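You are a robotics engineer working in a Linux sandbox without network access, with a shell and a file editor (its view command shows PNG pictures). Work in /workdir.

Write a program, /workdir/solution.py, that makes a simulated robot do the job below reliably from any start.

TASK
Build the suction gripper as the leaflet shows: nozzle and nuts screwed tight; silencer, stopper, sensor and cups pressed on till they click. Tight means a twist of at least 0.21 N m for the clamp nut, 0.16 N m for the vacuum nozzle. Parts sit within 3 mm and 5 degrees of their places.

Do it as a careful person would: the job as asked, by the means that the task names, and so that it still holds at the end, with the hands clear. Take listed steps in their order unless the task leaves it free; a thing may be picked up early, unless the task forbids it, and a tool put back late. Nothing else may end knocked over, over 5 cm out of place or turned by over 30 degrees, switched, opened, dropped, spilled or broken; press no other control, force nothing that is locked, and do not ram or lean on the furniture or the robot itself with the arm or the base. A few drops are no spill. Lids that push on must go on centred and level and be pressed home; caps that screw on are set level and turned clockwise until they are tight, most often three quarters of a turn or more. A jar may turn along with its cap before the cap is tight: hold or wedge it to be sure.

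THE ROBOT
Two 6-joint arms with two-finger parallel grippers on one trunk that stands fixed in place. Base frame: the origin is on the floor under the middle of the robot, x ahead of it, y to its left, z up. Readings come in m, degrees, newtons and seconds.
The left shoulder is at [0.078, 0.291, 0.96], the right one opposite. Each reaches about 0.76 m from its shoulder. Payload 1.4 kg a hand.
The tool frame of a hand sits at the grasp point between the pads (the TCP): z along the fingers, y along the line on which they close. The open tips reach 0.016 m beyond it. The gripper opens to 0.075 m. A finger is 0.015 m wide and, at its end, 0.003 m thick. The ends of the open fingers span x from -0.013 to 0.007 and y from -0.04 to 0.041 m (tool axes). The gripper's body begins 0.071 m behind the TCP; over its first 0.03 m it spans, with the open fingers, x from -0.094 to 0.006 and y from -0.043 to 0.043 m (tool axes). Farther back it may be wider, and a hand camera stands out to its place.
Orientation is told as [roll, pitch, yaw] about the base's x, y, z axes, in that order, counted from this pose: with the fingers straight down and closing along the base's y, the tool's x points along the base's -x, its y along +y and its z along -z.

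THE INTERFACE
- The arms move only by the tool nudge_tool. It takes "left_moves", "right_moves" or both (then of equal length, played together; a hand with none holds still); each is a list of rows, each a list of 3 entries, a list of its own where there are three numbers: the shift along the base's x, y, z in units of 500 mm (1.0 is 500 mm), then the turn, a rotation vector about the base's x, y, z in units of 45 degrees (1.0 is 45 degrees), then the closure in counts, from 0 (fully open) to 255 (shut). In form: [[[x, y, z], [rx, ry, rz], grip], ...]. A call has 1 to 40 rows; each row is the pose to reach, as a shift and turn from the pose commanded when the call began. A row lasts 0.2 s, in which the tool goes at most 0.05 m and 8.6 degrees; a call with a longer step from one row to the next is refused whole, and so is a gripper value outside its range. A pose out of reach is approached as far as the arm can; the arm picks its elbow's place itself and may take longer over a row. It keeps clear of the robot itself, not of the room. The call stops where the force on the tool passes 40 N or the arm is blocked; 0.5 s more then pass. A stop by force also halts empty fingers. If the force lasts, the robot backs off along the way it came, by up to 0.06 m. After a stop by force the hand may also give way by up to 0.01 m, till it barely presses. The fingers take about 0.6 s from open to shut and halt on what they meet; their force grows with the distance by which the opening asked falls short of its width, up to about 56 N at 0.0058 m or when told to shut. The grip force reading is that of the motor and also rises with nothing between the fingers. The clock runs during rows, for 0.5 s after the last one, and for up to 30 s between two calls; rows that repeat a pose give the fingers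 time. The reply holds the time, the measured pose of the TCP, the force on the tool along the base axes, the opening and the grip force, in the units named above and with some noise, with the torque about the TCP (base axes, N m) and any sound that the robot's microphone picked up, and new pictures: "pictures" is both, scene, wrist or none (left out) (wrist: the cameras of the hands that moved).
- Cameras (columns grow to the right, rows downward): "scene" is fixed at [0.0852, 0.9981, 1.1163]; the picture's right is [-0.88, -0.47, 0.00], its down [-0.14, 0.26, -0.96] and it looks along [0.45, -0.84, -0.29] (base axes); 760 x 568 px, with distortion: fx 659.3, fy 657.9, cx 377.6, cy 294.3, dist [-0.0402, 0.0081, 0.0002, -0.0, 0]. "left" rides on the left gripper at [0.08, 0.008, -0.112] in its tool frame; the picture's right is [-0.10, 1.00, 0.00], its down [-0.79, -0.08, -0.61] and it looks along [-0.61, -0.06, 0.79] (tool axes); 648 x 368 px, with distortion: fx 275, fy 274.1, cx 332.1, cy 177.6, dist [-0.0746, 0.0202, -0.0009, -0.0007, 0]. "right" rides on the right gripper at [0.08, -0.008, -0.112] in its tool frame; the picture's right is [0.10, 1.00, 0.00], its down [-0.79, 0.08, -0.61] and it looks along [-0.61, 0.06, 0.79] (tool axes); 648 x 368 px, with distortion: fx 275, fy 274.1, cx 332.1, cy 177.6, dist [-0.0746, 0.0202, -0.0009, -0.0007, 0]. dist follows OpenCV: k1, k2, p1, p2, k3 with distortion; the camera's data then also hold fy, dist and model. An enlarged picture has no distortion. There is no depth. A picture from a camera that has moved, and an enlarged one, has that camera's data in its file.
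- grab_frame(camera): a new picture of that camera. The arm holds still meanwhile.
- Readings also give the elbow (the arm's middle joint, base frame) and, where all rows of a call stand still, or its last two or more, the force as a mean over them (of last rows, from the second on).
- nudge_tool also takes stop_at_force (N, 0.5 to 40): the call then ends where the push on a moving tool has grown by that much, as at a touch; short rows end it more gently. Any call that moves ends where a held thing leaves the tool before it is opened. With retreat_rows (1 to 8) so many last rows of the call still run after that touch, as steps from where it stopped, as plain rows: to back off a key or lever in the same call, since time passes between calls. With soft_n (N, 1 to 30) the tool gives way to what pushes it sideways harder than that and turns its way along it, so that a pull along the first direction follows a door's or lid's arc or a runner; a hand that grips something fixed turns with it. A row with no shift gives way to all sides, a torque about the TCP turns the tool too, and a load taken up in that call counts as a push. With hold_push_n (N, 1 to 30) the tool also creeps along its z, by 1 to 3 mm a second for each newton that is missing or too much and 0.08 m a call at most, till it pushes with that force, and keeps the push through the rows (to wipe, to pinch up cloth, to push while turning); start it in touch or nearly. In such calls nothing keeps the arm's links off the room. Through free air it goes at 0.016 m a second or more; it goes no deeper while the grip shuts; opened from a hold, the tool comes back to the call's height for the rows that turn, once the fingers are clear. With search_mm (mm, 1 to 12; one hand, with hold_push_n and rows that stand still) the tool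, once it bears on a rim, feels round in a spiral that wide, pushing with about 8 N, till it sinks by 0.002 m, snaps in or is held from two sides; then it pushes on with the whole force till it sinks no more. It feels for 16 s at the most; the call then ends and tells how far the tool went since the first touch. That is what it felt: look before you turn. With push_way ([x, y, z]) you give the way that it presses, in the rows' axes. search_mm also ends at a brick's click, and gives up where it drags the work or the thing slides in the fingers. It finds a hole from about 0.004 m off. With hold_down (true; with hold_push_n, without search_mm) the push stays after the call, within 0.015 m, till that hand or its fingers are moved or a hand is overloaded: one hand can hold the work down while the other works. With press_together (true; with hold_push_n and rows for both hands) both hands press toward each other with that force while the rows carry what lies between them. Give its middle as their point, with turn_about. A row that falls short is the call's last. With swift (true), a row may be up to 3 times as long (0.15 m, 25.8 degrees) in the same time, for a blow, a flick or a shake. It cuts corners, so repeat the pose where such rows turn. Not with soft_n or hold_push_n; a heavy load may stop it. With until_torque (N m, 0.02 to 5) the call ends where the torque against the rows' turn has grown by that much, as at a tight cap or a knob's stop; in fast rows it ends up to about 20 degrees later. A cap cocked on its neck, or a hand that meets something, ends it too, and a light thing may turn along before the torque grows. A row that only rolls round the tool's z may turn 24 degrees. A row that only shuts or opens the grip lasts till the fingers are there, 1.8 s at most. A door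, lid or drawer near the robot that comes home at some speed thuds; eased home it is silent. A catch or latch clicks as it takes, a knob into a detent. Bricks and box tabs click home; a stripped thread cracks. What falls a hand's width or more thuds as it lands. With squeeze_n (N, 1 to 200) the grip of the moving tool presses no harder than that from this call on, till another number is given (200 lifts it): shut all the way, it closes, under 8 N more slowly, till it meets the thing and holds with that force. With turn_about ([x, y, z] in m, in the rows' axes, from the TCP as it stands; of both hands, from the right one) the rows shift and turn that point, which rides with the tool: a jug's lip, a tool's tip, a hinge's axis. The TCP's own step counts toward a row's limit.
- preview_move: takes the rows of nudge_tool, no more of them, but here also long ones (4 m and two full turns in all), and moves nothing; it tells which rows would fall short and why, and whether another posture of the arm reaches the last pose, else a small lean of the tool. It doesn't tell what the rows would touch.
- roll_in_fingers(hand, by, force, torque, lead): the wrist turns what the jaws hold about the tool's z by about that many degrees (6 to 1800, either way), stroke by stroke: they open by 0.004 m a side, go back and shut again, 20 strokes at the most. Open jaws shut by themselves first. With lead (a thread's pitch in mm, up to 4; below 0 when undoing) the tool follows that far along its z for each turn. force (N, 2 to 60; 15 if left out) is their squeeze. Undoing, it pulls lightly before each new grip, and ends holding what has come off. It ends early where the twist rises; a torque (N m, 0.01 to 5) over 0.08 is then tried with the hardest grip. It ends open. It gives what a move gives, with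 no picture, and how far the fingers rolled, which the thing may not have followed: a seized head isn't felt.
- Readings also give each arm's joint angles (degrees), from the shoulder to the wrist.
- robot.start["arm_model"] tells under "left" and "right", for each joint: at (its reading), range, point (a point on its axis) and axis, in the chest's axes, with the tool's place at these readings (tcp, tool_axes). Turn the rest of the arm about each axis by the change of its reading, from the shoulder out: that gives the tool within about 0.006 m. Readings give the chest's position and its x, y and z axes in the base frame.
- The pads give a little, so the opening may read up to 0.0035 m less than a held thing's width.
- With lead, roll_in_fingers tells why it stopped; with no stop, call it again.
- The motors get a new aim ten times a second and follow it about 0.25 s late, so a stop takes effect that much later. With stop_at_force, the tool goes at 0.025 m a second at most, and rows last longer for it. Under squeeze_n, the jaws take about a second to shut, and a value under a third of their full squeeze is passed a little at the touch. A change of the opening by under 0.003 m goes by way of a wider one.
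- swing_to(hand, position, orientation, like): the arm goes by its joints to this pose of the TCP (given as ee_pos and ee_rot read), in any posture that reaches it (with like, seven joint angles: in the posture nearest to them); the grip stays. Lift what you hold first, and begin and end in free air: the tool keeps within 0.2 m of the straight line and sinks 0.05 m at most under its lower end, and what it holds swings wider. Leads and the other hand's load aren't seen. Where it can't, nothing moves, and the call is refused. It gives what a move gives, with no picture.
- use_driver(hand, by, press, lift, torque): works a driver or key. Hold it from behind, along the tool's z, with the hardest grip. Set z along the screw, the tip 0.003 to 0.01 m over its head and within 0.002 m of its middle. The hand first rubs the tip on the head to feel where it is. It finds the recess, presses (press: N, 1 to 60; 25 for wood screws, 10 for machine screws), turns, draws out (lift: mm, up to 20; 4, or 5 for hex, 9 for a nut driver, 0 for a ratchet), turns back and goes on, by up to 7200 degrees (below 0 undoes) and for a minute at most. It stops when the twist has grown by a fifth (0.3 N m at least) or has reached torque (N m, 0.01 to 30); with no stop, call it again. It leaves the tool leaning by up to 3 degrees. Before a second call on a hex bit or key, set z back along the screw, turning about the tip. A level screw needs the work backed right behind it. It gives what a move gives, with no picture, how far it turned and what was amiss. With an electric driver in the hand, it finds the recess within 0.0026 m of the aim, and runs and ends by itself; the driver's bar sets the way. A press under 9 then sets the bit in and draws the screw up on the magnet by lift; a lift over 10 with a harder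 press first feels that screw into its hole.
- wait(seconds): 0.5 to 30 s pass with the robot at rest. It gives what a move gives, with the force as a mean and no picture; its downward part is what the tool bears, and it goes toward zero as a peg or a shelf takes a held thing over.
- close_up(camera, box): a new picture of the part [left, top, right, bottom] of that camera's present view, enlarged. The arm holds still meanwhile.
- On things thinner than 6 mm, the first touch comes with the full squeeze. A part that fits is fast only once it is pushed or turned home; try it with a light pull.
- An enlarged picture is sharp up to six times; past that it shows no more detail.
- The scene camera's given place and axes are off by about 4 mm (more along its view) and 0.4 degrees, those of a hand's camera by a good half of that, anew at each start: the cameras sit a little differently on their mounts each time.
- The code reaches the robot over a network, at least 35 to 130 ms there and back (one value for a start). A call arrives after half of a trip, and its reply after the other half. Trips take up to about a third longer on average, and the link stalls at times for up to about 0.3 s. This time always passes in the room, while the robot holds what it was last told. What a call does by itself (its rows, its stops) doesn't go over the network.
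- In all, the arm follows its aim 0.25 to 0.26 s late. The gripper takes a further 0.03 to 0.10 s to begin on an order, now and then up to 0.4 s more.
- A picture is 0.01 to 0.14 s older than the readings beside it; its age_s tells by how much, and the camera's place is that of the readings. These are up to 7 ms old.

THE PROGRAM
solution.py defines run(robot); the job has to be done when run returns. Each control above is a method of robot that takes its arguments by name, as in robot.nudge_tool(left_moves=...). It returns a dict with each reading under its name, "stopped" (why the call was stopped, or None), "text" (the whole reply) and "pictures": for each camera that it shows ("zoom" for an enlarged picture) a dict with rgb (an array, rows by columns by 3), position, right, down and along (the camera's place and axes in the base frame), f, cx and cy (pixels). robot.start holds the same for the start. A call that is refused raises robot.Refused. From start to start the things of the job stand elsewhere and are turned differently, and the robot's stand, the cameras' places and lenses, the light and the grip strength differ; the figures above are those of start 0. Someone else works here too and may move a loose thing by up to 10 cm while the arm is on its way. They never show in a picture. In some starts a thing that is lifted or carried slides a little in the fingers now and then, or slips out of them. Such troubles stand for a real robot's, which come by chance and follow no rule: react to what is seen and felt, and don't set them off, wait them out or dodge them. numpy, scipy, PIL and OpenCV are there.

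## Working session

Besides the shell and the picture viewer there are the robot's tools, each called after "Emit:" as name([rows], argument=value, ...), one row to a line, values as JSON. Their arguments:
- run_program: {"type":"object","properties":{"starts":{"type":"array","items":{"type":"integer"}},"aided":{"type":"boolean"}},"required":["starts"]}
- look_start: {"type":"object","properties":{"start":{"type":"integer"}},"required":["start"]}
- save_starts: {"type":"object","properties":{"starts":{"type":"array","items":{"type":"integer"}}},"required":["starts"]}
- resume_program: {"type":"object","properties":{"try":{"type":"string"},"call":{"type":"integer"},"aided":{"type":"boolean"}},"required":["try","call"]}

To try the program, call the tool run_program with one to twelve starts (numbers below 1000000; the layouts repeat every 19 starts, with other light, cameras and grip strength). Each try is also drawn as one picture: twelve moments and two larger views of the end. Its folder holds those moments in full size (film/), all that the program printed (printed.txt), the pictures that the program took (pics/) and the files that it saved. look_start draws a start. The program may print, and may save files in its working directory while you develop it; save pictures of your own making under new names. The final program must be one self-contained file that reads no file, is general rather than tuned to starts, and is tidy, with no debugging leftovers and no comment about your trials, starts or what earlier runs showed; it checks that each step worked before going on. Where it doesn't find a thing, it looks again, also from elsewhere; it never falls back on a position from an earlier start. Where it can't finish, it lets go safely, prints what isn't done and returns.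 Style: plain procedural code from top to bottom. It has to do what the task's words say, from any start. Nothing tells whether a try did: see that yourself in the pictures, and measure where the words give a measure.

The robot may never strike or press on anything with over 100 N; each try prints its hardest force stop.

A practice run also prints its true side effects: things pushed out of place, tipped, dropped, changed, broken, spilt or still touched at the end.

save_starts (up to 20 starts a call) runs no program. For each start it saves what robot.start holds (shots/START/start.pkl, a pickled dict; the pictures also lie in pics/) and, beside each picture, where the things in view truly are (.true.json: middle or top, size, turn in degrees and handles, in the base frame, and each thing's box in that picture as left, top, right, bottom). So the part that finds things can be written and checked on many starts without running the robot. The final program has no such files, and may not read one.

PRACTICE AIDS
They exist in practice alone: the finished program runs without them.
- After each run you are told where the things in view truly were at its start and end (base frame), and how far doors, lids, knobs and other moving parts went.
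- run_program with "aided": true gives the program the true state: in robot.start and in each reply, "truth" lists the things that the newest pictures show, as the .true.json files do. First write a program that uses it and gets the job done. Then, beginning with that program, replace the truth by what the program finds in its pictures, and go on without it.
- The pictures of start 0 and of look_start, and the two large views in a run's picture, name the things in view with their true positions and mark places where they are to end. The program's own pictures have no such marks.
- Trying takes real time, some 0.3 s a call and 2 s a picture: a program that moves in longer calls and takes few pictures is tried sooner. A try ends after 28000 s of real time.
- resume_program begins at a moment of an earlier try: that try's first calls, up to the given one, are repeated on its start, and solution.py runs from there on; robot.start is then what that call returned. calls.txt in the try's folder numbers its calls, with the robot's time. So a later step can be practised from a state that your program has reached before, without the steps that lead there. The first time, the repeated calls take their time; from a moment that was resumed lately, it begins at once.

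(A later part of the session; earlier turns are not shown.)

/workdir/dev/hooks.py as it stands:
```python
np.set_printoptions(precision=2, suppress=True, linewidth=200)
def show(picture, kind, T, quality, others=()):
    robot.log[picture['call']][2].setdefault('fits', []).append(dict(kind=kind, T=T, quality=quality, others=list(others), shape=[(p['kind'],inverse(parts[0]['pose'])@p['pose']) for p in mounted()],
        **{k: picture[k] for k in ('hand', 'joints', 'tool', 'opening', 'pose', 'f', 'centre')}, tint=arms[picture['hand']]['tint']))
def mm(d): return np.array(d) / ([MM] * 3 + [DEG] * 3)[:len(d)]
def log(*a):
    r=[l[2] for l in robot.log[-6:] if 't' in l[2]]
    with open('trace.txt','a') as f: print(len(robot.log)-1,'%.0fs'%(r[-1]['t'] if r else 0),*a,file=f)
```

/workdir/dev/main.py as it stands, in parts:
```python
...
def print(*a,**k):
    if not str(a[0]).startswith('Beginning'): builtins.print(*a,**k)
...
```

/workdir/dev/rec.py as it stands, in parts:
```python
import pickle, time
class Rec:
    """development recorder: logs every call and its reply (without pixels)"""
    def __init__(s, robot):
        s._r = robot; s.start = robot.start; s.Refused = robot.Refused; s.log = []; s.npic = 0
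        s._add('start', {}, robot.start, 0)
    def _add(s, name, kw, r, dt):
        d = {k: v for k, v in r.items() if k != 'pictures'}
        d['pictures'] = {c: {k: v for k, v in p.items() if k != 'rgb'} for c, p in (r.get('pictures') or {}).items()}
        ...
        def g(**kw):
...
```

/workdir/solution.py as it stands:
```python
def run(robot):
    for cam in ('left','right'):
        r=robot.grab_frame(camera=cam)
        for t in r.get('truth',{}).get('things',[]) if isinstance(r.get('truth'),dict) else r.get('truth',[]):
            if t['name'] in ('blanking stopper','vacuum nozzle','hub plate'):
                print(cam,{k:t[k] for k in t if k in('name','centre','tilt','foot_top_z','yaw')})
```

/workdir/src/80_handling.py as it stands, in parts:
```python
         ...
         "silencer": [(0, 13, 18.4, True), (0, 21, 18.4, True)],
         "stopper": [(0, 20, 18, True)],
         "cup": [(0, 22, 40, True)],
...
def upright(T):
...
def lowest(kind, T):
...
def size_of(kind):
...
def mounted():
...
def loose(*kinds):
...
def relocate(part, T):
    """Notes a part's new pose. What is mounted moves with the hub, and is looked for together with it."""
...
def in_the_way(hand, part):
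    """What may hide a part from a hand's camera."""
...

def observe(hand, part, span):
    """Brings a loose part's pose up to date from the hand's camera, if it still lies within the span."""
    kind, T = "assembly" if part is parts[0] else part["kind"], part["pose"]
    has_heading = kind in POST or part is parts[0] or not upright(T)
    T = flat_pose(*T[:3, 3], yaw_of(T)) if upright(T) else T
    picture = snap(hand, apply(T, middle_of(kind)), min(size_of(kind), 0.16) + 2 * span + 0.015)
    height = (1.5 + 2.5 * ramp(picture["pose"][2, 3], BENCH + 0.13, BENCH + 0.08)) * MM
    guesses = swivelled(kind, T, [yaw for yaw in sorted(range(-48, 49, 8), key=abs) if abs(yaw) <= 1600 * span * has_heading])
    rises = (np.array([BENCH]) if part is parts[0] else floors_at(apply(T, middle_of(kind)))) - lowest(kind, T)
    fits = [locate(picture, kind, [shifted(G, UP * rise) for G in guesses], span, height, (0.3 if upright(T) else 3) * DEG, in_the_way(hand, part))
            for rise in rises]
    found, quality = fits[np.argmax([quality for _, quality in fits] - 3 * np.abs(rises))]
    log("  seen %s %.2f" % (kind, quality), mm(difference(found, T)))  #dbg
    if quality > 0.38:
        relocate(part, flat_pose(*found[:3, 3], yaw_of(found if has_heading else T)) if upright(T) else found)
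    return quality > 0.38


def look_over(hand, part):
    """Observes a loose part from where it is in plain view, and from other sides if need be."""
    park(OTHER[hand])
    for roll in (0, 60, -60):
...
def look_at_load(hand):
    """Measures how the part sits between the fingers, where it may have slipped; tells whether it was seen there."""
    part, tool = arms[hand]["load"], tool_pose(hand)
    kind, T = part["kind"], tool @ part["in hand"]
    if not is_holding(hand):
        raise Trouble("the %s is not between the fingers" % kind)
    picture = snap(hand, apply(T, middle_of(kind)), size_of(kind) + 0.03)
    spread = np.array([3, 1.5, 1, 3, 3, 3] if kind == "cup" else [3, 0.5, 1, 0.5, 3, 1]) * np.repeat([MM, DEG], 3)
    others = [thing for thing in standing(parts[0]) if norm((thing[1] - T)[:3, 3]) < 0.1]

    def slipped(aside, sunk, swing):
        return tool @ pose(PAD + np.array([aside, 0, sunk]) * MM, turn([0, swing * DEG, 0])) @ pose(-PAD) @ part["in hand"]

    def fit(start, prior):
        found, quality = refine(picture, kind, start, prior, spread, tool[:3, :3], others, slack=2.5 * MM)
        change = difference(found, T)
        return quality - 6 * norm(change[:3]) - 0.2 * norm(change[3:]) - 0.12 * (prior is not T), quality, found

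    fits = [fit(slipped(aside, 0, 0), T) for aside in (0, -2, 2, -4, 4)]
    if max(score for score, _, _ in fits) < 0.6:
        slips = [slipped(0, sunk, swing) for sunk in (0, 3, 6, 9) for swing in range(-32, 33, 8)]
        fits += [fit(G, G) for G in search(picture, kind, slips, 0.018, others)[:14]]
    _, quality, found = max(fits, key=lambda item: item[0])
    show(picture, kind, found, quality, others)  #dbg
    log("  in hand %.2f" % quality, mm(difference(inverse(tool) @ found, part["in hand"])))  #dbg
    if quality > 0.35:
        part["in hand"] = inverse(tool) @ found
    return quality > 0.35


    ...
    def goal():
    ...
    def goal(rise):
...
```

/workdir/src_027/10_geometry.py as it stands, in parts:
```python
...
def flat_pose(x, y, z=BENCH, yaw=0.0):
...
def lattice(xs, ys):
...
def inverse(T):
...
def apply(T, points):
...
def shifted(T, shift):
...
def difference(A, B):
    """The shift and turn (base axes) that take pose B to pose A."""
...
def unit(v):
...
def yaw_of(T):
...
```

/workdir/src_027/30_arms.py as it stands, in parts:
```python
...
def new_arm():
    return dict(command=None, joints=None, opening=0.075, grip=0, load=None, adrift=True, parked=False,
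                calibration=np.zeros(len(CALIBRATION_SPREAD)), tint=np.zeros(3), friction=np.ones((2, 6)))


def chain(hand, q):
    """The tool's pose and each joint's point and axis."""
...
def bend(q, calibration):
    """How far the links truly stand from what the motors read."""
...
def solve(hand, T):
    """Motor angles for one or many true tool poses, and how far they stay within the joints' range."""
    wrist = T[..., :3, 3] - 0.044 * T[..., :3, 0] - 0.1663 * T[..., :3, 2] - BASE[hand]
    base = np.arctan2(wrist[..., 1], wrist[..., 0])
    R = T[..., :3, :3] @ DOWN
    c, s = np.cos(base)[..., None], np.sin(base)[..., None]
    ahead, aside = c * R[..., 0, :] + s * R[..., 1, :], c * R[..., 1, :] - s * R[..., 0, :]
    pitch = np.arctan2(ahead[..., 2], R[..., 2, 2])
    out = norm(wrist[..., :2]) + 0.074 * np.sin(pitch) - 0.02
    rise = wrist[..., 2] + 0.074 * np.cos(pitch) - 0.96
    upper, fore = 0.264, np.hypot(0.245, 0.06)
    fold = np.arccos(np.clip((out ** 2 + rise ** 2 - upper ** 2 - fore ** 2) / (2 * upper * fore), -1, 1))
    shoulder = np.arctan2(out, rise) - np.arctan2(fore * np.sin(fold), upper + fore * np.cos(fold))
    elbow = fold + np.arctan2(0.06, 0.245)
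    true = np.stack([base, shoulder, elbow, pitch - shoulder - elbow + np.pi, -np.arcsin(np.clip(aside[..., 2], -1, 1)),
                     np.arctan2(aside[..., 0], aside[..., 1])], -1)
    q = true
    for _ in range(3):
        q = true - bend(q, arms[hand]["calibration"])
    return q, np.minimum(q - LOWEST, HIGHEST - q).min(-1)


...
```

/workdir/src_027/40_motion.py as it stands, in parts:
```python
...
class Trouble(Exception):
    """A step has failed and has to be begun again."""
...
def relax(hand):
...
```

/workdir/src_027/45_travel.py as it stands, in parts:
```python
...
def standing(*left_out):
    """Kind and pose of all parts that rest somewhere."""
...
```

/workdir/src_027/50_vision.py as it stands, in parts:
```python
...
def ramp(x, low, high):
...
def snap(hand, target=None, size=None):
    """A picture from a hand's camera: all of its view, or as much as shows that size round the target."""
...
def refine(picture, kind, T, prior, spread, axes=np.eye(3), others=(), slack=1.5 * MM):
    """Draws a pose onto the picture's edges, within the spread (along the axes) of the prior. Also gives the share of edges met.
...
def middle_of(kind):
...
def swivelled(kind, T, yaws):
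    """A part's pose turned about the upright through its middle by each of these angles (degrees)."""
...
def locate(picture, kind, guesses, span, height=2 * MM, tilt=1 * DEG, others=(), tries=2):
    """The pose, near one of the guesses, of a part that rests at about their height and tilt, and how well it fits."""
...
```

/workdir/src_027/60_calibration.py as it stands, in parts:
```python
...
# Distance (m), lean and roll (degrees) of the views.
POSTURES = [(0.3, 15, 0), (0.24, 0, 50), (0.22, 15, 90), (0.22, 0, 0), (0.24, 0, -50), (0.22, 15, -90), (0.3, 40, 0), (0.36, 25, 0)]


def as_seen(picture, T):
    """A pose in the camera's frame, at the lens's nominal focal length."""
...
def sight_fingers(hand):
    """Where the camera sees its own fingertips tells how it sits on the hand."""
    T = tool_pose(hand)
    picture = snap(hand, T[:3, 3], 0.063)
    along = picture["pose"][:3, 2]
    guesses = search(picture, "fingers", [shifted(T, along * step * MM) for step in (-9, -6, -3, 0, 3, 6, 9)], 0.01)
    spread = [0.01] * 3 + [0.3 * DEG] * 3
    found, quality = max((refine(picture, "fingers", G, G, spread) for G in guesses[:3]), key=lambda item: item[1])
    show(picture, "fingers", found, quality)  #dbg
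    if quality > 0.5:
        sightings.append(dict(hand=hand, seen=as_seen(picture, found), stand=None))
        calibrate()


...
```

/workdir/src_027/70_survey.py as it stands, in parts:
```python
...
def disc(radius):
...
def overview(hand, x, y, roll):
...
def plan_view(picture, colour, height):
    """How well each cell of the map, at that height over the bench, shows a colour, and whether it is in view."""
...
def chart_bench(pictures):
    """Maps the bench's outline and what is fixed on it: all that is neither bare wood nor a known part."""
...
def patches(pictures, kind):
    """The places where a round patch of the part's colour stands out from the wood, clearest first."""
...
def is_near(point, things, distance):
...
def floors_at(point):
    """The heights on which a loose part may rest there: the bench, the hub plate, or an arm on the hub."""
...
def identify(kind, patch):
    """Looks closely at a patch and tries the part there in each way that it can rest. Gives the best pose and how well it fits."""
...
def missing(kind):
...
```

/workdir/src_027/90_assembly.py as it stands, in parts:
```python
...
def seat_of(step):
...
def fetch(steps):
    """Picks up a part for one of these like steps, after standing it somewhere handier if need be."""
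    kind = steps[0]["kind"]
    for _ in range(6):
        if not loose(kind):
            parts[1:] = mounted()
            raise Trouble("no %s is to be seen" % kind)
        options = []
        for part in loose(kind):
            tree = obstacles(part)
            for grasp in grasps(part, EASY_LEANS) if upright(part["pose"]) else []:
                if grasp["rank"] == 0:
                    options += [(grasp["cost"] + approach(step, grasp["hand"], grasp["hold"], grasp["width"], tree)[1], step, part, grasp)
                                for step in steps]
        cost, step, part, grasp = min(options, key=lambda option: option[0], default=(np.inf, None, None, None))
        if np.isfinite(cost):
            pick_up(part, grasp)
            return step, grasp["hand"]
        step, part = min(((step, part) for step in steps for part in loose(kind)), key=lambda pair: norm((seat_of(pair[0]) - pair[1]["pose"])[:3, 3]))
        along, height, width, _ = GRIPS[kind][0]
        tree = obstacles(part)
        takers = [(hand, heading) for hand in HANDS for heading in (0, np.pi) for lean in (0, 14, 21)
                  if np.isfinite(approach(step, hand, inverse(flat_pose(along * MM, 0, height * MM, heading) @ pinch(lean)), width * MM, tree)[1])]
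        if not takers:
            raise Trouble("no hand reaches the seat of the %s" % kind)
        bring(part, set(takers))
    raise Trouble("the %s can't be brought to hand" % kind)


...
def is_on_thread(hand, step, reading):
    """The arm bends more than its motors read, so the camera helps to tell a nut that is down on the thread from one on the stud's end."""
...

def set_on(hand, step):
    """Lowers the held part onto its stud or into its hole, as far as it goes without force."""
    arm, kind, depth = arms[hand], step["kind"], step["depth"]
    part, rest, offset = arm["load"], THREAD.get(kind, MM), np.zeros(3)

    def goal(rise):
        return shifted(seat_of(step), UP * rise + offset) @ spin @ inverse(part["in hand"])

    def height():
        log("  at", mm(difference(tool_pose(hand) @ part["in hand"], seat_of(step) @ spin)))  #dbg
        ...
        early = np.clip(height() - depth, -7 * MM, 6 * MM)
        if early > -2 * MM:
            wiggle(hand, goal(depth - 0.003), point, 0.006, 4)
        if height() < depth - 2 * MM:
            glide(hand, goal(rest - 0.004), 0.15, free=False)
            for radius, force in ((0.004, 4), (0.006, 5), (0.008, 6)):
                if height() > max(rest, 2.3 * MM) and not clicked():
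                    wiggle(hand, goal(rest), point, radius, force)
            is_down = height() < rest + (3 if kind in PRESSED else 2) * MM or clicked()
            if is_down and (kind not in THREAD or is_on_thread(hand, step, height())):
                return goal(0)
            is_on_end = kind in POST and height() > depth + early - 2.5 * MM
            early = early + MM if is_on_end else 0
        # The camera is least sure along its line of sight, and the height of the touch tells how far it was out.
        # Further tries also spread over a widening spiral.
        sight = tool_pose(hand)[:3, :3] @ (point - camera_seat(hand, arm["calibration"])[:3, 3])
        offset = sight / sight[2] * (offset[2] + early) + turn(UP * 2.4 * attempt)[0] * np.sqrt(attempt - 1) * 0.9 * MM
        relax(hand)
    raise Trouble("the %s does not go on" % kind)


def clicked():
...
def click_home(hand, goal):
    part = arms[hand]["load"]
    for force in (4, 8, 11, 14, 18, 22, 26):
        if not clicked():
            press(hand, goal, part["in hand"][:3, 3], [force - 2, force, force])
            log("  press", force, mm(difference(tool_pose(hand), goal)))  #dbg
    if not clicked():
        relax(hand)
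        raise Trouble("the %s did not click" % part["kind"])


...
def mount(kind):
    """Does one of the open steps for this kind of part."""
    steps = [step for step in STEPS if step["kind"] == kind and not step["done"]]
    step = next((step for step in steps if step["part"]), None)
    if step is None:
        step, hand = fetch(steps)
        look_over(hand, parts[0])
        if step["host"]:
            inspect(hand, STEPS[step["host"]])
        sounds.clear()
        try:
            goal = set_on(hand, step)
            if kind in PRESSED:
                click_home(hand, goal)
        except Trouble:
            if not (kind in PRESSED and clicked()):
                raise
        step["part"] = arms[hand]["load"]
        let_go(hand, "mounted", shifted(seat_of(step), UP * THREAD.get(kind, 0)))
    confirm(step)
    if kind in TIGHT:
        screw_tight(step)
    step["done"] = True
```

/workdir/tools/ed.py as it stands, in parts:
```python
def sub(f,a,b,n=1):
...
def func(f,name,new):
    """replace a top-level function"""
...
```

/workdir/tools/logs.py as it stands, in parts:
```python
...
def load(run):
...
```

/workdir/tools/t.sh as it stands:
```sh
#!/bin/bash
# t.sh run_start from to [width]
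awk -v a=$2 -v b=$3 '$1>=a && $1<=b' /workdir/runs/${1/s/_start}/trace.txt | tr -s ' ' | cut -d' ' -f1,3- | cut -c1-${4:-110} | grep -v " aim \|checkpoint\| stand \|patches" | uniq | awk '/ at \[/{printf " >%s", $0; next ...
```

Emit:
resume_program(try="027_start68", call=1449, aided=true)

```text
start 68: the program ran to its end; ended at 2870 s after 2 calls; force stops 0; side effects: grip hub is still touched; grip bung is still touched; picture: runs/029_start68/film.png
truly, at the start (base frame, m): hub plate middle [0.612, 0.125, 0.759], turned -88.0 degrees; long arm middle [0.568, 0.275, 0.76], turned 7.0 degrees; long arm middle [0.524, 0.481, 0.76], turned 122.0 degrees; short arm middle [0.341, 0.498, 0.76], turned 61.0 degrees; short arm middle [0.368, 0.176, 0.76], turned 156.0 degrees; clamp nut middle [0.55, 0.392, 0.747], turned 96.0 degrees; suction cup middle [0.52, -0.188, 0.753], turned -57.0 degrees; clamp nut middle [0.461, 0.335, 0.747], turned 90.0 degrees; suction cup middle [0.536, -0.055, 0.753], turned -177.0 degrees; clamp nut middle [0.493, -0.257, 0.747], turned -92.0 degrees; suction cup middle [0.751, -0.293, 0.753], turned -98.0 degrees; clamp nut middle [0.357, -0.09, 0.747], turned -71.0 degrees; suction cup middle [0.528, -0.354, 0.753], turned -39.0 degrees; vacuum nozzle middle [0.645, -0.342, 0.757], turned -16.0 degrees; silencer middle [0.484, -0.053, 0.752], turned 152.0 degrees; sheet sensor middle [0.478, -0.113, 0.749], turned -89.0 degrees
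truly, at the end (base frame, m): hub plate middle [0.456, 0.185, 0.759], turned -104.0 degrees; long arm middle [0.538, 0.258, 0.772], turned 41.0 degrees; long arm middle [0.419, 0.287, 0.772], turned 111.0 degrees; short arm middle [0.485, 0.084, 0.772], turned -69.0 degrees; short arm middle [0.383, 0.109, 0.772], turned -139.0 degrees; clamp nut middle [0.474, 0.114, 0.773], turned -20.0 degrees; suction cup middle [0.52, -0.188, 0.753], turned -57.0 degrees; clamp nut middle [0.502, 0.227, 0.773], turned 62.0 degrees; suction cup middle [0.536, -0.055, 0.753], turned -177.0 degrees; clamp nut middle [0.408, 0.13, 0.773], turned -83.0 degrees; suction cup middle [0.445, -0.401, 0.753], turned -134.0 degrees; clamp nut middle [0.436, 0.243, 0.773], turned -117.0 degrees; suction cup middle [0.528, -0.354, 0.753], turned -39.0 degrees; vacuum nozzle middle [0.455, 0.178, 0.769], turned 74.0 degrees; silencer middle [0.455, 0.178, 0.791], turned 139.0 degrees; sheet sensor middle [0.478, -0.113, 0.749], turned -89.0 degrees
left {'name': 'hub plate', 'centre': [0.456, 0.185, 0.759], 'yaw': -104.0, 'tilt': 0, 'foot_top_z': [0.74, 0.778]}
left {'name': 'vacuum nozzle', 'centre': [0.455, 0.178, 0.769], 'yaw': 74.0, 'tilt': 0, 'foot_top_z': [0.752, 0.786]}
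right {'name': 'hub plate', 'centre': [0.456, 0.185, 0.759], 'yaw': -104.0, 'tilt': 0, 'foot_top_z': [0.74, 0.778]}
right {'name': 'vacuum nozzle', 'centre': [0.455, 0.178, 0.769], 'yaw': 74.0, 'tilt': 0, 'foot_top_z': [0.752, 0.786]}
```

```bash
cd /workdir && python3 tools/build.py; while pgrep -f zerr.py >/dev/null; do sleep 5; done; cat > tools/zstat.py <<'E'
import pickle,numpy as np,glob
K=['long','short','cup','nozzle','silencer','stopper','nut','sensor']
rows=[];G=[]
for f in sorted(glob.glob('/tmp/z_027*.pkl')):
    for h in ('left','right'):
        R=[r for r in pickle.load(open(f,'rb')) if r[0]==h and r[6]>.55]
        if R: G.append((f[16:-4],h)); rows+=[(len(G)-1,K.index(r[2]),r[5],r[6],r[7],*r[8],r[9]) for r in R]
A=np.array(rows); g,k,z=A[:,0].astype(int),A[:,1].astype(int),A[:,2]; P=A[:,5:8]; D=A[:,8]
C=(g[:,None]==g)*9*np.exp(-((P[:,None,:2]-P[:,:2])**2).sum(2)/(2*.3**2)); B=4.*(k[:,None]==k)
w=np.ones(len(z))
for _ in range(4):
    a=np.linalg.solve(C+B+np.diag(1/w),z); res=z-(C+B)@a; w=1/(1+(res/1.5)**2)
for i,n in enumerate(K):
    s=n+' bias %.1f'%(B@a)[k==i].mean()
    for nm,m in (('near',D<.175),('mid',(D>=.175)&(D<.225)),('far',D>=.225)):
        m=m&(k==i)
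        if m.sum(): s+=' | %s n%d m%.1f sd%.1f max%.1f'%(nm,m.sum(),np.median(res[m]),1.48*np.median(abs(res[m]-np.median(res[m]))),abs(res[m]).max())
    print(s)
F=C@a
print(' '.join('%s%s %.0f..%.0f'%(n,h[0],F[g==i].min(),F[g==i].max()) for i,(n,h) in enumerate(G)))
E
python3 tools/zstat.py
```

```text
long bias 0.7 | near n13 m-0.1 sd1.0 max2.2 | mid n62 m0.3 sd0.6 max4.1 | far n90 m-0.0 sd0.7 max3.2
short bias 0.2 | near n6 m-0.2 sd0.7 max1.1 | mid n56 m-0.2 sd0.8 max2.6 | far n70 m0.1 sd1.0 max3.4
cup bias 0.3 | near n75 m-0.2 sd0.4 max1.1 | mid n122 m0.2 sd0.3 max1.4 | far n36 m-0.1 sd0.3 max2.2
nozzle bias 1.7 | near n33 m-0.4 sd0.5 max5.0 | mid n33 m0.4 sd0.6 max1.8 | far n10 m-0.1 sd1.1 max1.2
silencer bias 0.0 | near n33 m-0.0 sd0.5 max1.6 | mid n77 m0.0 sd0.5 max1.5 | far n11 m-0.3 sd0.6 max1.0
stopper bias -0.2 | near n21 m0.7 sd0.2 max1.0 | mid n34 m-0.6 sd0.3 max1.7 | far n25 m0.3 sd0.7 max1.4
nut bias -2.4 | near n75 m0.6 sd0.8 max3.8 | mid n122 m-0.2 sd1.4 max4.4 | far n51 m-0.3 sd1.3 max5.2
sensor bias -0.7 | near n5 m0.1 sd0.3 max0.6 | mid n51 m-0.2 sd0.7 max3.4 | far n30 m0.2 sd0.7 max3.8
107l -0..3 107r -4..0 108l -1..3 108r -5..1 61l -1..1 61r -5..1 62l -3..1 62r -2..1 64l -1..3 64r -3..0 65l -2..1 65r -3..1 66l -1..9 66r -6..-1 67l -1..3 67r -4..2 68l -0..4 68r -4..1 71l -3..1 71r -3..1 73l -3..1 73r -2..-0 74l -2..1 74r -2..0
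```

```bash
cd /workdir && python3 - <<'E'
exec(open('tools/ed.py').read())
sub('30','''tint=np.zeros(3), friction=np.ones((2, 6)))''','''soundings={}, sag=np.zeros(6), tint=np.zeros(3), friction=np.ones((2, 6)))''')
func('30','tool_pose','''
def sag_terms(hand, points):
    """What height error the calibration leaves is taken as a quadratic in the tool's place over the bench."""
    u, v = (points[..., 0] - 0.45) / 0.25, (points[..., 1] - BASE[hand][1]) / 0.3
    return np.stack([np.ones_like(u), u, v, u * u / 2, u * v / 2, v * v / 2], -1)


def tool_pose(hand, q=None):
    q = arms[hand]["joints"] if q is None else q
    T = chain(hand, q + bend(q, arms[hand]["calibration"]))[0]
    return shifted(T, -UP * (sag_terms(hand, T[:3, 3]) @ arms[hand]["sag"]))
''')
sub('30','''    base = np.arctan2(wrist[..., 1], wrist[..., 0])
''','''    wrist[..., 2] += sag_terms(hand, T[..., :3, 3]) @ arms[hand]["sag"]
    base = np.arctan2(wrist[..., 1], wrist[..., 0])
''')
s=open('src/60_calibration.py').read()
s+='''

def sound_height(picture, kind, T, others):
    """Learns how far off the hand's height is here, from how large a part on the bench looks. Sets the picture's place right by that."""
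    hand, eye, tip = picture["hand"], picture["pose"][:3, 3], picture["tool"][:3, 3]
    soundings, cell = arms[hand]["soundings"], tuple(np.rint(tip / 0.03))
    if cell in soundings or picture["joints"][2] < EASY_ELBOW - 4 * DEG:
        return False
    starts = [shifted(T, unit(apply(T, middle_of(kind)) - eye) * step * MM) for step in (0, -9, 9)]
    found, quality = max((refine(picture, kind, G, G, [0.02] * 3 + [1.5 * DEG, 1.5 * DEG, 5 * DEG], others=others) for G in starts), key=lambda item: item[1])
    if quality < 0.6:
        return False
    height = eye[2] + (apply(found, middle_of(kind)) - eye)[2] * KNURL_SCALE.get(kind, 1) - middle_of(kind)[2]
    terms = sag_terms(hand, tip)
    soundings[cell] = np.r_[terms, terms @ arms[hand]["sag"] + height - BENCH] / (2 if kind == "nut" else 1)
    rows = np.vstack([*soundings.values(), np.eye(6, 7) / 3])
    arms[hand]["sag"] = np.linalg.lstsq(rows[:, :6], rows[:, 6], rcond=None)[0]
    change = tool_pose(hand)[:3, 3] - tip
    log("  sounded %.2f %.1f %.1f" % (quality, (height - BENCH) / MM, -change[2] / MM), "sag %.1f" % (terms @ arms[hand]["sag"] / MM))  #dbg
    picture.update(pose=shifted(picture["pose"], change), tool=shifted(picture["tool"], change))
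    return True
'''
s=s.replace('''(0.3, 40, 0), (0.36, 25, 0)]
''','''(0.3, 40, 0), (0.36, 25, 0)]
# How large the knurled parts look beside their smooth shapes.
KNURL_SCALE = {"nozzle": 1.012, "nut": 0.983}
''')
open('src/60_calibration.py','w').write(s)
func('80','observe','''
def observe(hand, part, span):
    """Brings a loose part's pose up to date from the hand's camera, if it still lies within the span."""
    kind, T, others = "assembly" if part is parts[0] else part["kind"], part["pose"], in_the_way(hand, part)
    has_heading = kind in POST or part is parts[0] or not upright(T)
    T = flat_pose(*T[:3, 3], yaw_of(T)) if upright(T) else T
    picture = snap(hand, apply(T, middle_of(kind)), min(size_of(kind), 0.16) + 2 * span + 0.015)
    height, tilt = (1.5 + 2.5 * ramp(picture["pose"][2, 3], BENCH + 0.13, BENCH + 0.08)) * MM, (0.3 if upright(T) else 3) * DEG
    guesses = swivelled(kind, T, [yaw for yaw in sorted(range(-48, 49, 8), key=abs) if abs(yaw) <= 1600 * span * has_heading])
    floors = np.array([BENCH]) if part is parts[0] else floors_at(apply(T, middle_of(kind)))
    rises = floors - lowest(kind, T)
    fits = [locate(picture, kind, [shifted(G, UP * rise) for G in guesses], span, height, tilt, others) for rise in rises]
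    best = np.argmax([quality for _, quality in fits] - 3 * np.abs(rises))
    found, quality = fits[best]
    if upright(T) and floors[best] == BENCH and sound_height(picture, kind, found, others):
        found, quality = locate(picture, kind, [flat_pose(*found[:2, 3], BENCH, yaw_of(found))], 0.01, height, tilt, others)
    log("  seen %s %.2f" % (kind, quality), mm(difference(found, T)))  #dbg
    if quality > 0.38:
        relocate(part, flat_pose(*found[:3, 3], yaw_of(found if has_heading else T)) if upright(T) else found)
    return quality > 0.38
''')
sub('80','"stopper": [(0, 20, 18, True)]','"stopper": [(0, 21.5, 18, True)]')
sub('80','''for sunk in (0, 3, 6, 9) for swing in range(-32, 33, 8)]''','''for sunk in range(-9, 10, 3) for swing in range(-32, 33, 8) if sunk >= 0 or swing == 0]''')
sub('80','''    if quality > 0.35:
        part["in hand"] = inverse(tool) @ found
    return quality > 0.35''','''    is_seen = quality > (0.35 if kind in ("sensor", "silencer") else 0.45)
    if is_seen:
        part["in hand"] = inverse(tool) @ found
    return is_seen''')
sub('90','''                if grasp["rank"] == 0:''','''                if grasp["rank"] == 0 and solve(grasp["hand"], part["pose"] @ inverse(grasp["hold"]))[0][2] > EASY_ELBOW:''')
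sub('90','''    """Lowers the held part onto its stud or into its hole, as far as it goes without force."""''','''    """Lowers the held part onto its stud or into its hole as far as it goes, and presses it home if it is to click."""''')
sub('90','''            is_down = height() < rest + (3 if kind in PRESSED else 2) * MM or clicked()
            if is_down and (kind not in THREAD or is_on_thread(hand, step, height())):
                return goal(0)
            is_on_end = kind in POST and height() > depth + early - 2.5 * MM
''','''            reached = height()
            is_down = reached < rest + (3 if kind in PRESSED else 2) * MM or clicked()
            if is_down and (click_home(hand, goal(0)) if kind in PRESSED else kind in POST or is_on_thread(hand, step, reached)):
                return
            is_on_end = kind not in THREAD and reached > depth + early - 2.5 * MM
''')
sub('90','''    if not clicked():
        relax(hand)
        raise Trouble("the %s did not click" % part["kind"])
''','''    return clicked()
''')
sub('90','''            goal = set_on(hand, step)
            if kind in PRESSED:
                click_home(hand, goal)
''','''            set_on(hand, step)
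''')
func('70','survey','''
def try_places(kind, places):
    """Looks for missing parts of a kind at these places. Gives the fits that were not clear enough, the best first."""
    doubtful = []
    for place in places:
        known = standing(parts[0], *[part for part in mounted() if part["kind"] in POST and part["kind"] != kind])
        if missing(kind) and not is_near(place, known, 0.007):
            T, quality = identify(kind, place)
            if quality > 0.62 and not is_near(apply(T, middle_of(kind)), known, 0.007):
                parts.append(dict(kind=kind, pose=T, state="loose"))
            elif quality > 0.42 and PATCHES[kind][0] in HUES:
                doubtful.append((quality, T))
    return [T for _, T in sorted(doubtful, key=lambda item: -item[0])]


def survey(views, last_resort=False):
    """Looks over the bench from these views, then closely at what may be a missing part.
    As a last resort it makes do with unclear fits, and combs the hub, against which little stands out."""
    pictures = [overview(*view) for view in views]
    for p in pictures: robot.log[p["call"]][2]["overview"] = True  #dbg
    for picture in pictures:
        bench["bare"] |= cv2.morphologyEx((plan_view(picture, "wood", 0)[0] > 0.5).astype(np.uint8), cv2.MORPH_OPEN, disc(0.006))
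    round_hub = sorted(lattice(np.arange(-2, 3) * 0.045, np.arange(-1.5, 2) * 0.05), key=norm)
    for kind in filter(missing, NEEDED):
        doubtful = try_places(kind, sorted(patches(pictures, kind), key=lambda patch: is_near(patch, standing(), 0.01)))
        if last_resort:
            for T in doubtful:
                if missing(kind) and not is_near(apply(T, middle_of(kind)), standing(), 0.01):
                    parts.append(dict(kind=kind, pose=T, state="loose"))
            try_places(kind, [apply(parts[0]["pose"], [x, y, 0.02]) for x, y in round_hub])
    chart_bench(pictures)
''')
E
cat dev/main.py; grep -n "def load_state" -A8 tools/*.py dev/*.py | head -24; grep checkpoint runs/027_start73/trace.txt | head -3;  grep "checkpoint 1[01]" runs/027_start6[68]/trace.txt | awk '{print $1,$5}' | tr '\n' ' ' | cut -c1-900
```

```text
import traceback, builtins
def print(*a,**k):
    if not str(a[0]).startswith('Beginning'): builtins.print(*a,**k)
_run,_wake=run,wake_up
def wake_up():
    if not STATE: return _wake()
    import base64,zlib
    a,p,b,s,lens,st=pickle.loads(zlib.decompress(base64.b64decode(STATE)))
    for x,y in zip(STEPS,st): x.update(part=y['part'],done=y['done'])
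    arms.update(a); parts[:]=p; bench.update(b); sightings[:]=s
    bench['room']=bench['room']*MM; bench['relief']=bench['relief']*MM
    relocate(parts[0],parts[0]['pose'])
    robot.start=dict(robot.start,pictures={h:dict(lens[h],rgb=np.zeros((368,648,3),'u1')) for h in HANDS})
    take_readings(robot.wait(seconds=0.5))
def checkpoint(name):
    take_readings(robot.wait(seconds=0.5))
    lens={h:{k:v for k,v in robot.start['pictures'][h].items() if k!='rgb'} for h in HANDS}
    b=dict(bench,**{k:np.clip(np.rint(bench[k]/MM),0,255).astype('u1') for k in ('room','relief')})
    pickle.dump((arms,parts,b,sightings,lens,STEPS),open('state_%s.pkl'%name,'wb'))
    log('== checkpoint',name)
    if name==STOP: raise KeyboardInterrupt
def run(r):
    global robot
    robot=Rec(r)
    try: _run(robot)
    except KeyboardInterrupt: pass
    except Exception:
        log(traceback.format_exc()); print("CRASH",traceback.format_exc()[-100:])
    finally:
        robot.save(); log('end',open_steps())
        print('troubles',open('trace.txt').read().count('TROUBLE'))
tools/env.py:33:def load_state(run,name):
tools/env.py-34-    a,p,b,s,lens,st=pickle.load(open(glob.glob(f'/workdir/runs/{run}*')[0]+f'/state_{name}.pkl','rb'))
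tools/env.py-35-    for x,y in zip(STEPS,st): x.update(part=y['part'],done=y['done'])
tools/env.py-36-    arms.update(a); parts[:]=p; bench.update(b); sightings[:]=s
tools/env.py-37-    if 'relief' in b: bench['room']=b['room']*MM; bench['relief']=b['relief']*MM
tools/env.py-38-    relocate(parts[0],parts[0]['pose'])
tools/env.py-39-COL=dict(hub=(255,255,255),long=(60,90,255),short=(0,200,0),nut=(0,0,0),cup=(255,128,0),nozzle=(0,255,255),silencer=(160,120,0),sensor=(255,255,0),stopper=(255,0,0))
tools/env.py-40-def map_image(text=''):
tools/env.py-41-    im=np.repeat(np.clip(bench['room']*6000,0,150)[...,None],3,2).astype('u1'); im[cells_of(bench['fixtures'])]=(255,0,255)
115 266s == checkpoint survey
204 442s == checkpoint 1
373 795s == checkpoint survey
runs/027_start66/trace.txt:1205 10 runs/027_start66/trace.txt:1240 10 runs/027_start66/trace.txt:1298 10 runs/027_start66/trace.txt:1360 10 runs/027_start66/trace.txt:1426 10 runs/027_start66/trace.txt:1484 10 runs/027_start66/trace.txt:1555 10 runs/027_start66/trace.txt:1617 10 runs/027_start66/trace.txt:1658 10 runs/027_start66/trace.txt:1726 10 runs/027_start66/trace.txt:1793 10 runs/027_start66/trace.txt:1852 10 runs/027_start66/trace.txt:1899 10 runs/027_start66/trace.txt:1944 10 runs/027_start66/trace.txt:2008 10 runs/027_start66/trace.txt:2069 10 runs/027_start68/trace.txt:1381 10 runs/027_start68/trace.txt:1413 11 runs/027_start68/trace.txt:1465 11 runs/027_start68/trace.txt:1513 11 runs/027_start68/trace.txt:1562 11 runs/027_start68/trace.txt:1614 11 
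```

```bash
cd /workdir && sed -i 's/arms.update(a); parts/arms.update({h:dict(new_arm(),**a[h]) for h in a}); parts/' dev/main.py tools/env.py && cat > dev/lost.py <<'E'
_wake2=wake_up
def wake_up():
    _wake2()
    for h in HANDS: arms[h].update(adrift=True,command=arms[h]['joints'],parked=False)
    loose('nozzle')[0].update(state='lost',pose=seat_of(STEPS[1]))
E
python3 tools/build.py runs/027_start73/state_1.pkl stop=2 dev/lost.py
```

```text
(no output)
```

Emit:
resume_program(try="027_start73", call=273)

```text
start 73: the program ran to its end; ended at 554 s after 1 calls; force stops 0; side effects: none; picture: runs/030_start73/film.png
truly, at the start (base frame, m): hub plate middle [0.482, 0.06, 0.759], turned -15.0 degrees; long arm middle [0.621, 0.253, 0.76], turned 103.0 degrees; long arm middle [0.486, 0.43, 0.76], turned -153.0 degrees; short arm middle [0.757, 0.341, 0.76], turned -126.0 degrees; short arm middle [0.371, 0.242, 0.76], turned 25.0 degrees; clamp nut middle [0.487, 0.291, 0.747], turned 157.0 degrees; suction cup middle [0.691, -0.434, 0.753], turned 19.0 degrees; clamp nut middle [0.465, 0.35, 0.747], turned 132.0 degrees; suction cup middle [0.433, -0.379, 0.753], turned 0.0 degrees; clamp nut middle [0.418, -0.088, 0.747], turned 81.0 degrees; suction cup middle [0.634, -0.089, 0.753], turned 11.0 degrees; clamp nut middle [0.476, -0.124, 0.747], turned 104.0 degrees; suction cup middle [0.347, -0.176, 0.753], turned -50.0 degrees; vacuum nozzle middle [0.662, -0.18, 0.757], turned 60.0 degrees; silencer middle [0.526, -0.159, 0.752], turned -18.0 degrees; sheet sensor middle [0.376, -0.326, 0.769], turned 125.0 degrees
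truly, at the end (base frame, m): hub plate middle [0.405, 0.115, 0.759], turned -89.0 degrees; long arm middle [0.621, 0.253, 0.76], turned 103.0 degrees; long arm middle [0.486, 0.43, 0.76], turned -153.0 degrees; short arm middle [0.393, 0.512, 0.76], turned -99.0 degrees; short arm middle [0.37, 0.29, 0.76], turned -20.0 degrees; clamp nut middle [0.359, 0.383, 0.747], turned -179.0 degrees; suction cup middle [0.691, -0.434, 0.753], turned 19.0 degrees; clamp nut middle [0.465, 0.35, 0.747], turned 132.0 degrees; suction cup middle [0.433, -0.379, 0.753], turned 0.0 degrees; clamp nut middle [0.418, -0.088, 0.747], turned 81.0 degrees; suction cup middle [0.634, -0.089, 0.753], turned 11.0 degrees; clamp nut middle [0.476, -0.124, 0.747], turned 104.0 degrees; suction cup middle [0.347, -0.176, 0.753], turned -50.0 degrees; vacuum nozzle middle [0.427, 0.13, 0.766], turned 154.0 degrees; silencer middle [0.526, -0.159, 0.752], turned -18.0 degrees; sheet sensor middle [0.376, -0.326, 0.769], turned 125.0 degrees
CRASH ate(state='lost',pose=seat_of(STEPS[1]))
    ~~~~~~~~~~~~~~~^^^
IndexError: list index out of range

troubles 0
```

```bash
cd /workdir; tools/t.sh 030s73 0 999 | cut -c1-200 | awk '/try nozzle/{printf " %s", $0; next}{print}' | sed -E 's/ try nozzle \[[^]]*\]//g' | head -60
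```

```text
1 Traceback (most recent call last):
1 end ['nozzle', 'long', 'long', 'short', 'short', 'nut', 'nut', 'nut', 'nut', 'silencer', 'stopper', 'sensor'
```

```bash
cd /workdir && sed -i "s/loose('nozzle')\[0\].update(state='lost',pose=seat_of(STEPS\[1\]))/parts.append(dict(kind='nozzle',state='lost',pose=seat_of(STEPS[1])))/" dev/lost.py && python3 tools/build.py runs/027_start73/state_1.pkl stop=2 dev/lost.py
```

```text
(no output)
```

Emit:
resume_program(try="027_start73", call=273)

```text
start 73: the program ran to its end; ended at 1203 s after 286 calls; force stops 0; side effects: none; picture: runs/031_start73/film.png
truly, at the start (base frame, m): hub plate middle [0.482, 0.06, 0.759], turned -15.0 degrees; long arm middle [0.621, 0.253, 0.76], turned 103.0 degrees; long arm middle [0.486, 0.43, 0.76], turned -153.0 degrees; short arm middle [0.757, 0.341, 0.76], turned -126.0 degrees; short arm middle [0.371, 0.242, 0.76], turned 25.0 degrees; clamp nut middle [0.487, 0.291, 0.747], turned 157.0 degrees; suction cup middle [0.691, -0.434, 0.753], turned 19.0 degrees; clamp nut middle [0.465, 0.35, 0.747], turned 132.0 degrees; suction cup middle [0.433, -0.379, 0.753], turned 0.0 degrees; clamp nut middle [0.418, -0.088, 0.747], turned 81.0 degrees; suction cup middle [0.634, -0.089, 0.753], turned 11.0 degrees; clamp nut middle [0.476, -0.124, 0.747], turned 104.0 degrees; suction cup middle [0.347, -0.176, 0.753], turned -50.0 degrees; vacuum nozzle middle [0.662, -0.18, 0.757], turned 60.0 degrees; silencer middle [0.526, -0.159, 0.752], turned -18.0 degrees; sheet sensor middle [0.376, -0.326, 0.769], turned 125.0 degrees
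truly, at the end (base frame, m): hub plate middle [0.407, 0.115, 0.759], turned -95.0 degrees; long arm middle [0.621, 0.253, 0.76], turned 103.0 degrees; long arm middle [0.486, 0.43, 0.76], turned -153.0 degrees; short arm middle [0.393, 0.512, 0.76], turned -99.0 degrees; short arm middle [0.37, 0.29, 0.76], turned -20.0 degrees; clamp nut middle [0.359, 0.383, 0.747], turned -179.0 degrees; suction cup middle [0.691, -0.434, 0.753], turned 19.0 degrees; clamp nut middle [0.465, 0.35, 0.747], turned 132.0 degrees; suction cup middle [0.433, -0.379, 0.753], turned 0.0 degrees; clamp nut middle [0.418, -0.088, 0.747], turned 81.0 degrees; suction cup middle [0.634, -0.089, 0.753], turned 11.0 degrees; clamp nut middle [0.476, -0.124, 0.747], turned 104.0 degrees; suction cup middle [0.347, -0.176, 0.753], turned -50.0 degrees; vacuum nozzle middle [0.407, 0.109, 0.769], turned -169.0 degrees; silencer middle [0.526, -0.159, 0.752], turned -18.0 degrees; sheet sensor middle [0.376, -0.326, 0.769], turned 125.0 degrees
troubles 0
```

```bash
cd /workdir; tools/t.sh 031s73 0 999 | cut -c1-200 | awk '/try nozzle/{printf " %s", $0; next}{print}' | sed -E 's/ try nozzle \[[^]]*\]//g' | grep -v "seen assembly\|inspect" | cut -c1-900 | head -50
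```

```text
 16 0.3 tilt 91 18 0.2 tilt 96 20 0.39 tilt 89 23 0.4 tilt 81 26 0.37 tilt 92 28 0.3 tilt 94 30 0.2 tilt 179 33 0.2 tilt 178 35 0.35 tilt 180 37 0.4 tilt 178 39 0.4 tilt 179 41 0.3 tilt 98 43 0.4 tilt 86 45 0.3 tilt 95 74 0.3 tilt 179 76 0.34 tilt 87 78 0.3 tilt 94 80 0.36 tilt 177 82 0.3 tilt 90 85 0.38 tilt 91 88 0.3 tilt 178 90 0.34 tilt 92 92 0.2 tilt 178 95 0.4 tilt 179 97 0.4 tilt 177 99 0.4 tilt 178 101 0.28  103 0.5 tilt 94 105 0.47 tilt 100 107 0.2 tilt 92 109 0.7 tilt 103109 missing {}
110 bring nozzle to [ 0.35 -0.06] yaw 60 tilt 103 cost 14.6
110 pick nozzle [0.42 0.11 0.77] {'left', 0, 0.0} 2.4
113 seen nozzle 0.75 [ 0.78 -0.76 -0.0 0.2 -0.1 -0.1 ]
115 seen nozzle 0.81 [-0.19 -0.61 0.0 -0.3 0.2 0.2 ]
118 width 26.8 [ 0.57 0.12 0.39 0.0 -0.4 -0.0]
121 in hand 0.82 [ 0.24 -0.12 -0.0 0. -1.9 0.0]
128 seen nozzle 0.61 [ 6.12 -0.48 -0.0 -2.2 1.5 -4.4]
129 bring nozzle to [ 0.34 -0.42] yaw 80 tilt 0 cost 15.8
129 pick nozzle [ 0.36 -0.06 0.76] {'right', 52, 1} 6.9
134 seen nozzle 0.58 [ 0.07 2.22 -2.1 -3.9 2.9 1.0]
136 seen nozzle 0.58 [-1.29 -1.34 -0.9 -3.9 3.1 -1.5]
140 width 26.0 [-0.38 -0.07 0.54 0.0 -0.2 0.0]
143 in hand 0.90 [ 0.39 0.05 -0.1 -0.0 0.4 -0.0]
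150 sounded 0.95 0.1 0.1 sag 0.1
150 seen nozzle 0.95 [-0.78 -0.45 1.0 -0.0 0.1 -4.9]
150 pick nozzle [ 0.34 -0.42 0.74] {'right', 14, 0} 2.0
153 seen nozzle 0.84 [ 0.19 -2.54 -0.2 -0.1 0.0 0.0]
155 sounded 0.81 -0.8 -0.4 sag -0.3
155 seen nozzle 0.79 [-0.29 0.05 -0.0 -0.0 0.0 -0. ]
158 width 26.8 [ 0.34 0.21 0.14 -0.2 0.0 0.0]
161 sounded 0.85 0.8 0.8 sag 0.5
162 in hand 0.81 [ 0.05 0.2 0.17 0.1 -0.3 -0.1]
165 in hand 0.80 [-0.05 -0.02 0.0 0.0 -0.0 -0.0]
171 from [0. 0. 0.] (1.18 1.29 15.27) (-1.2 -0.4 5.6) (-0.2 -0.1 6.6) (-0.7 -0.3 5.9)
176 in hand 0.80 [-0.11 -0.06 0.0 -0.0 -0.5 0.0]
176 thread [ 0.12 -0.05 6.74] 0.4
184 sounded 0.85 0.1 0.1 sag 0.1
189 sounded 0.90 0.2 0.1 sag 0.2
192 sounded 0.88 -0.1 -0.0 sag 0.2
271 sounded 0.85 -0.0 -0.0 sag 0.2
281 twists [0.2 0.27 0.28 0.3 0.27 0.3 0.4]
286 end ['long', 'long', 'short', 'short', 'nut', 'nut', 'nut', 'nut', 'silencer', 'stopper', 'sensor', 'cup',
```

```bash
cd /workdir
python3 tools/build.py; cp -r src src_032
```

```text
(no output)
```

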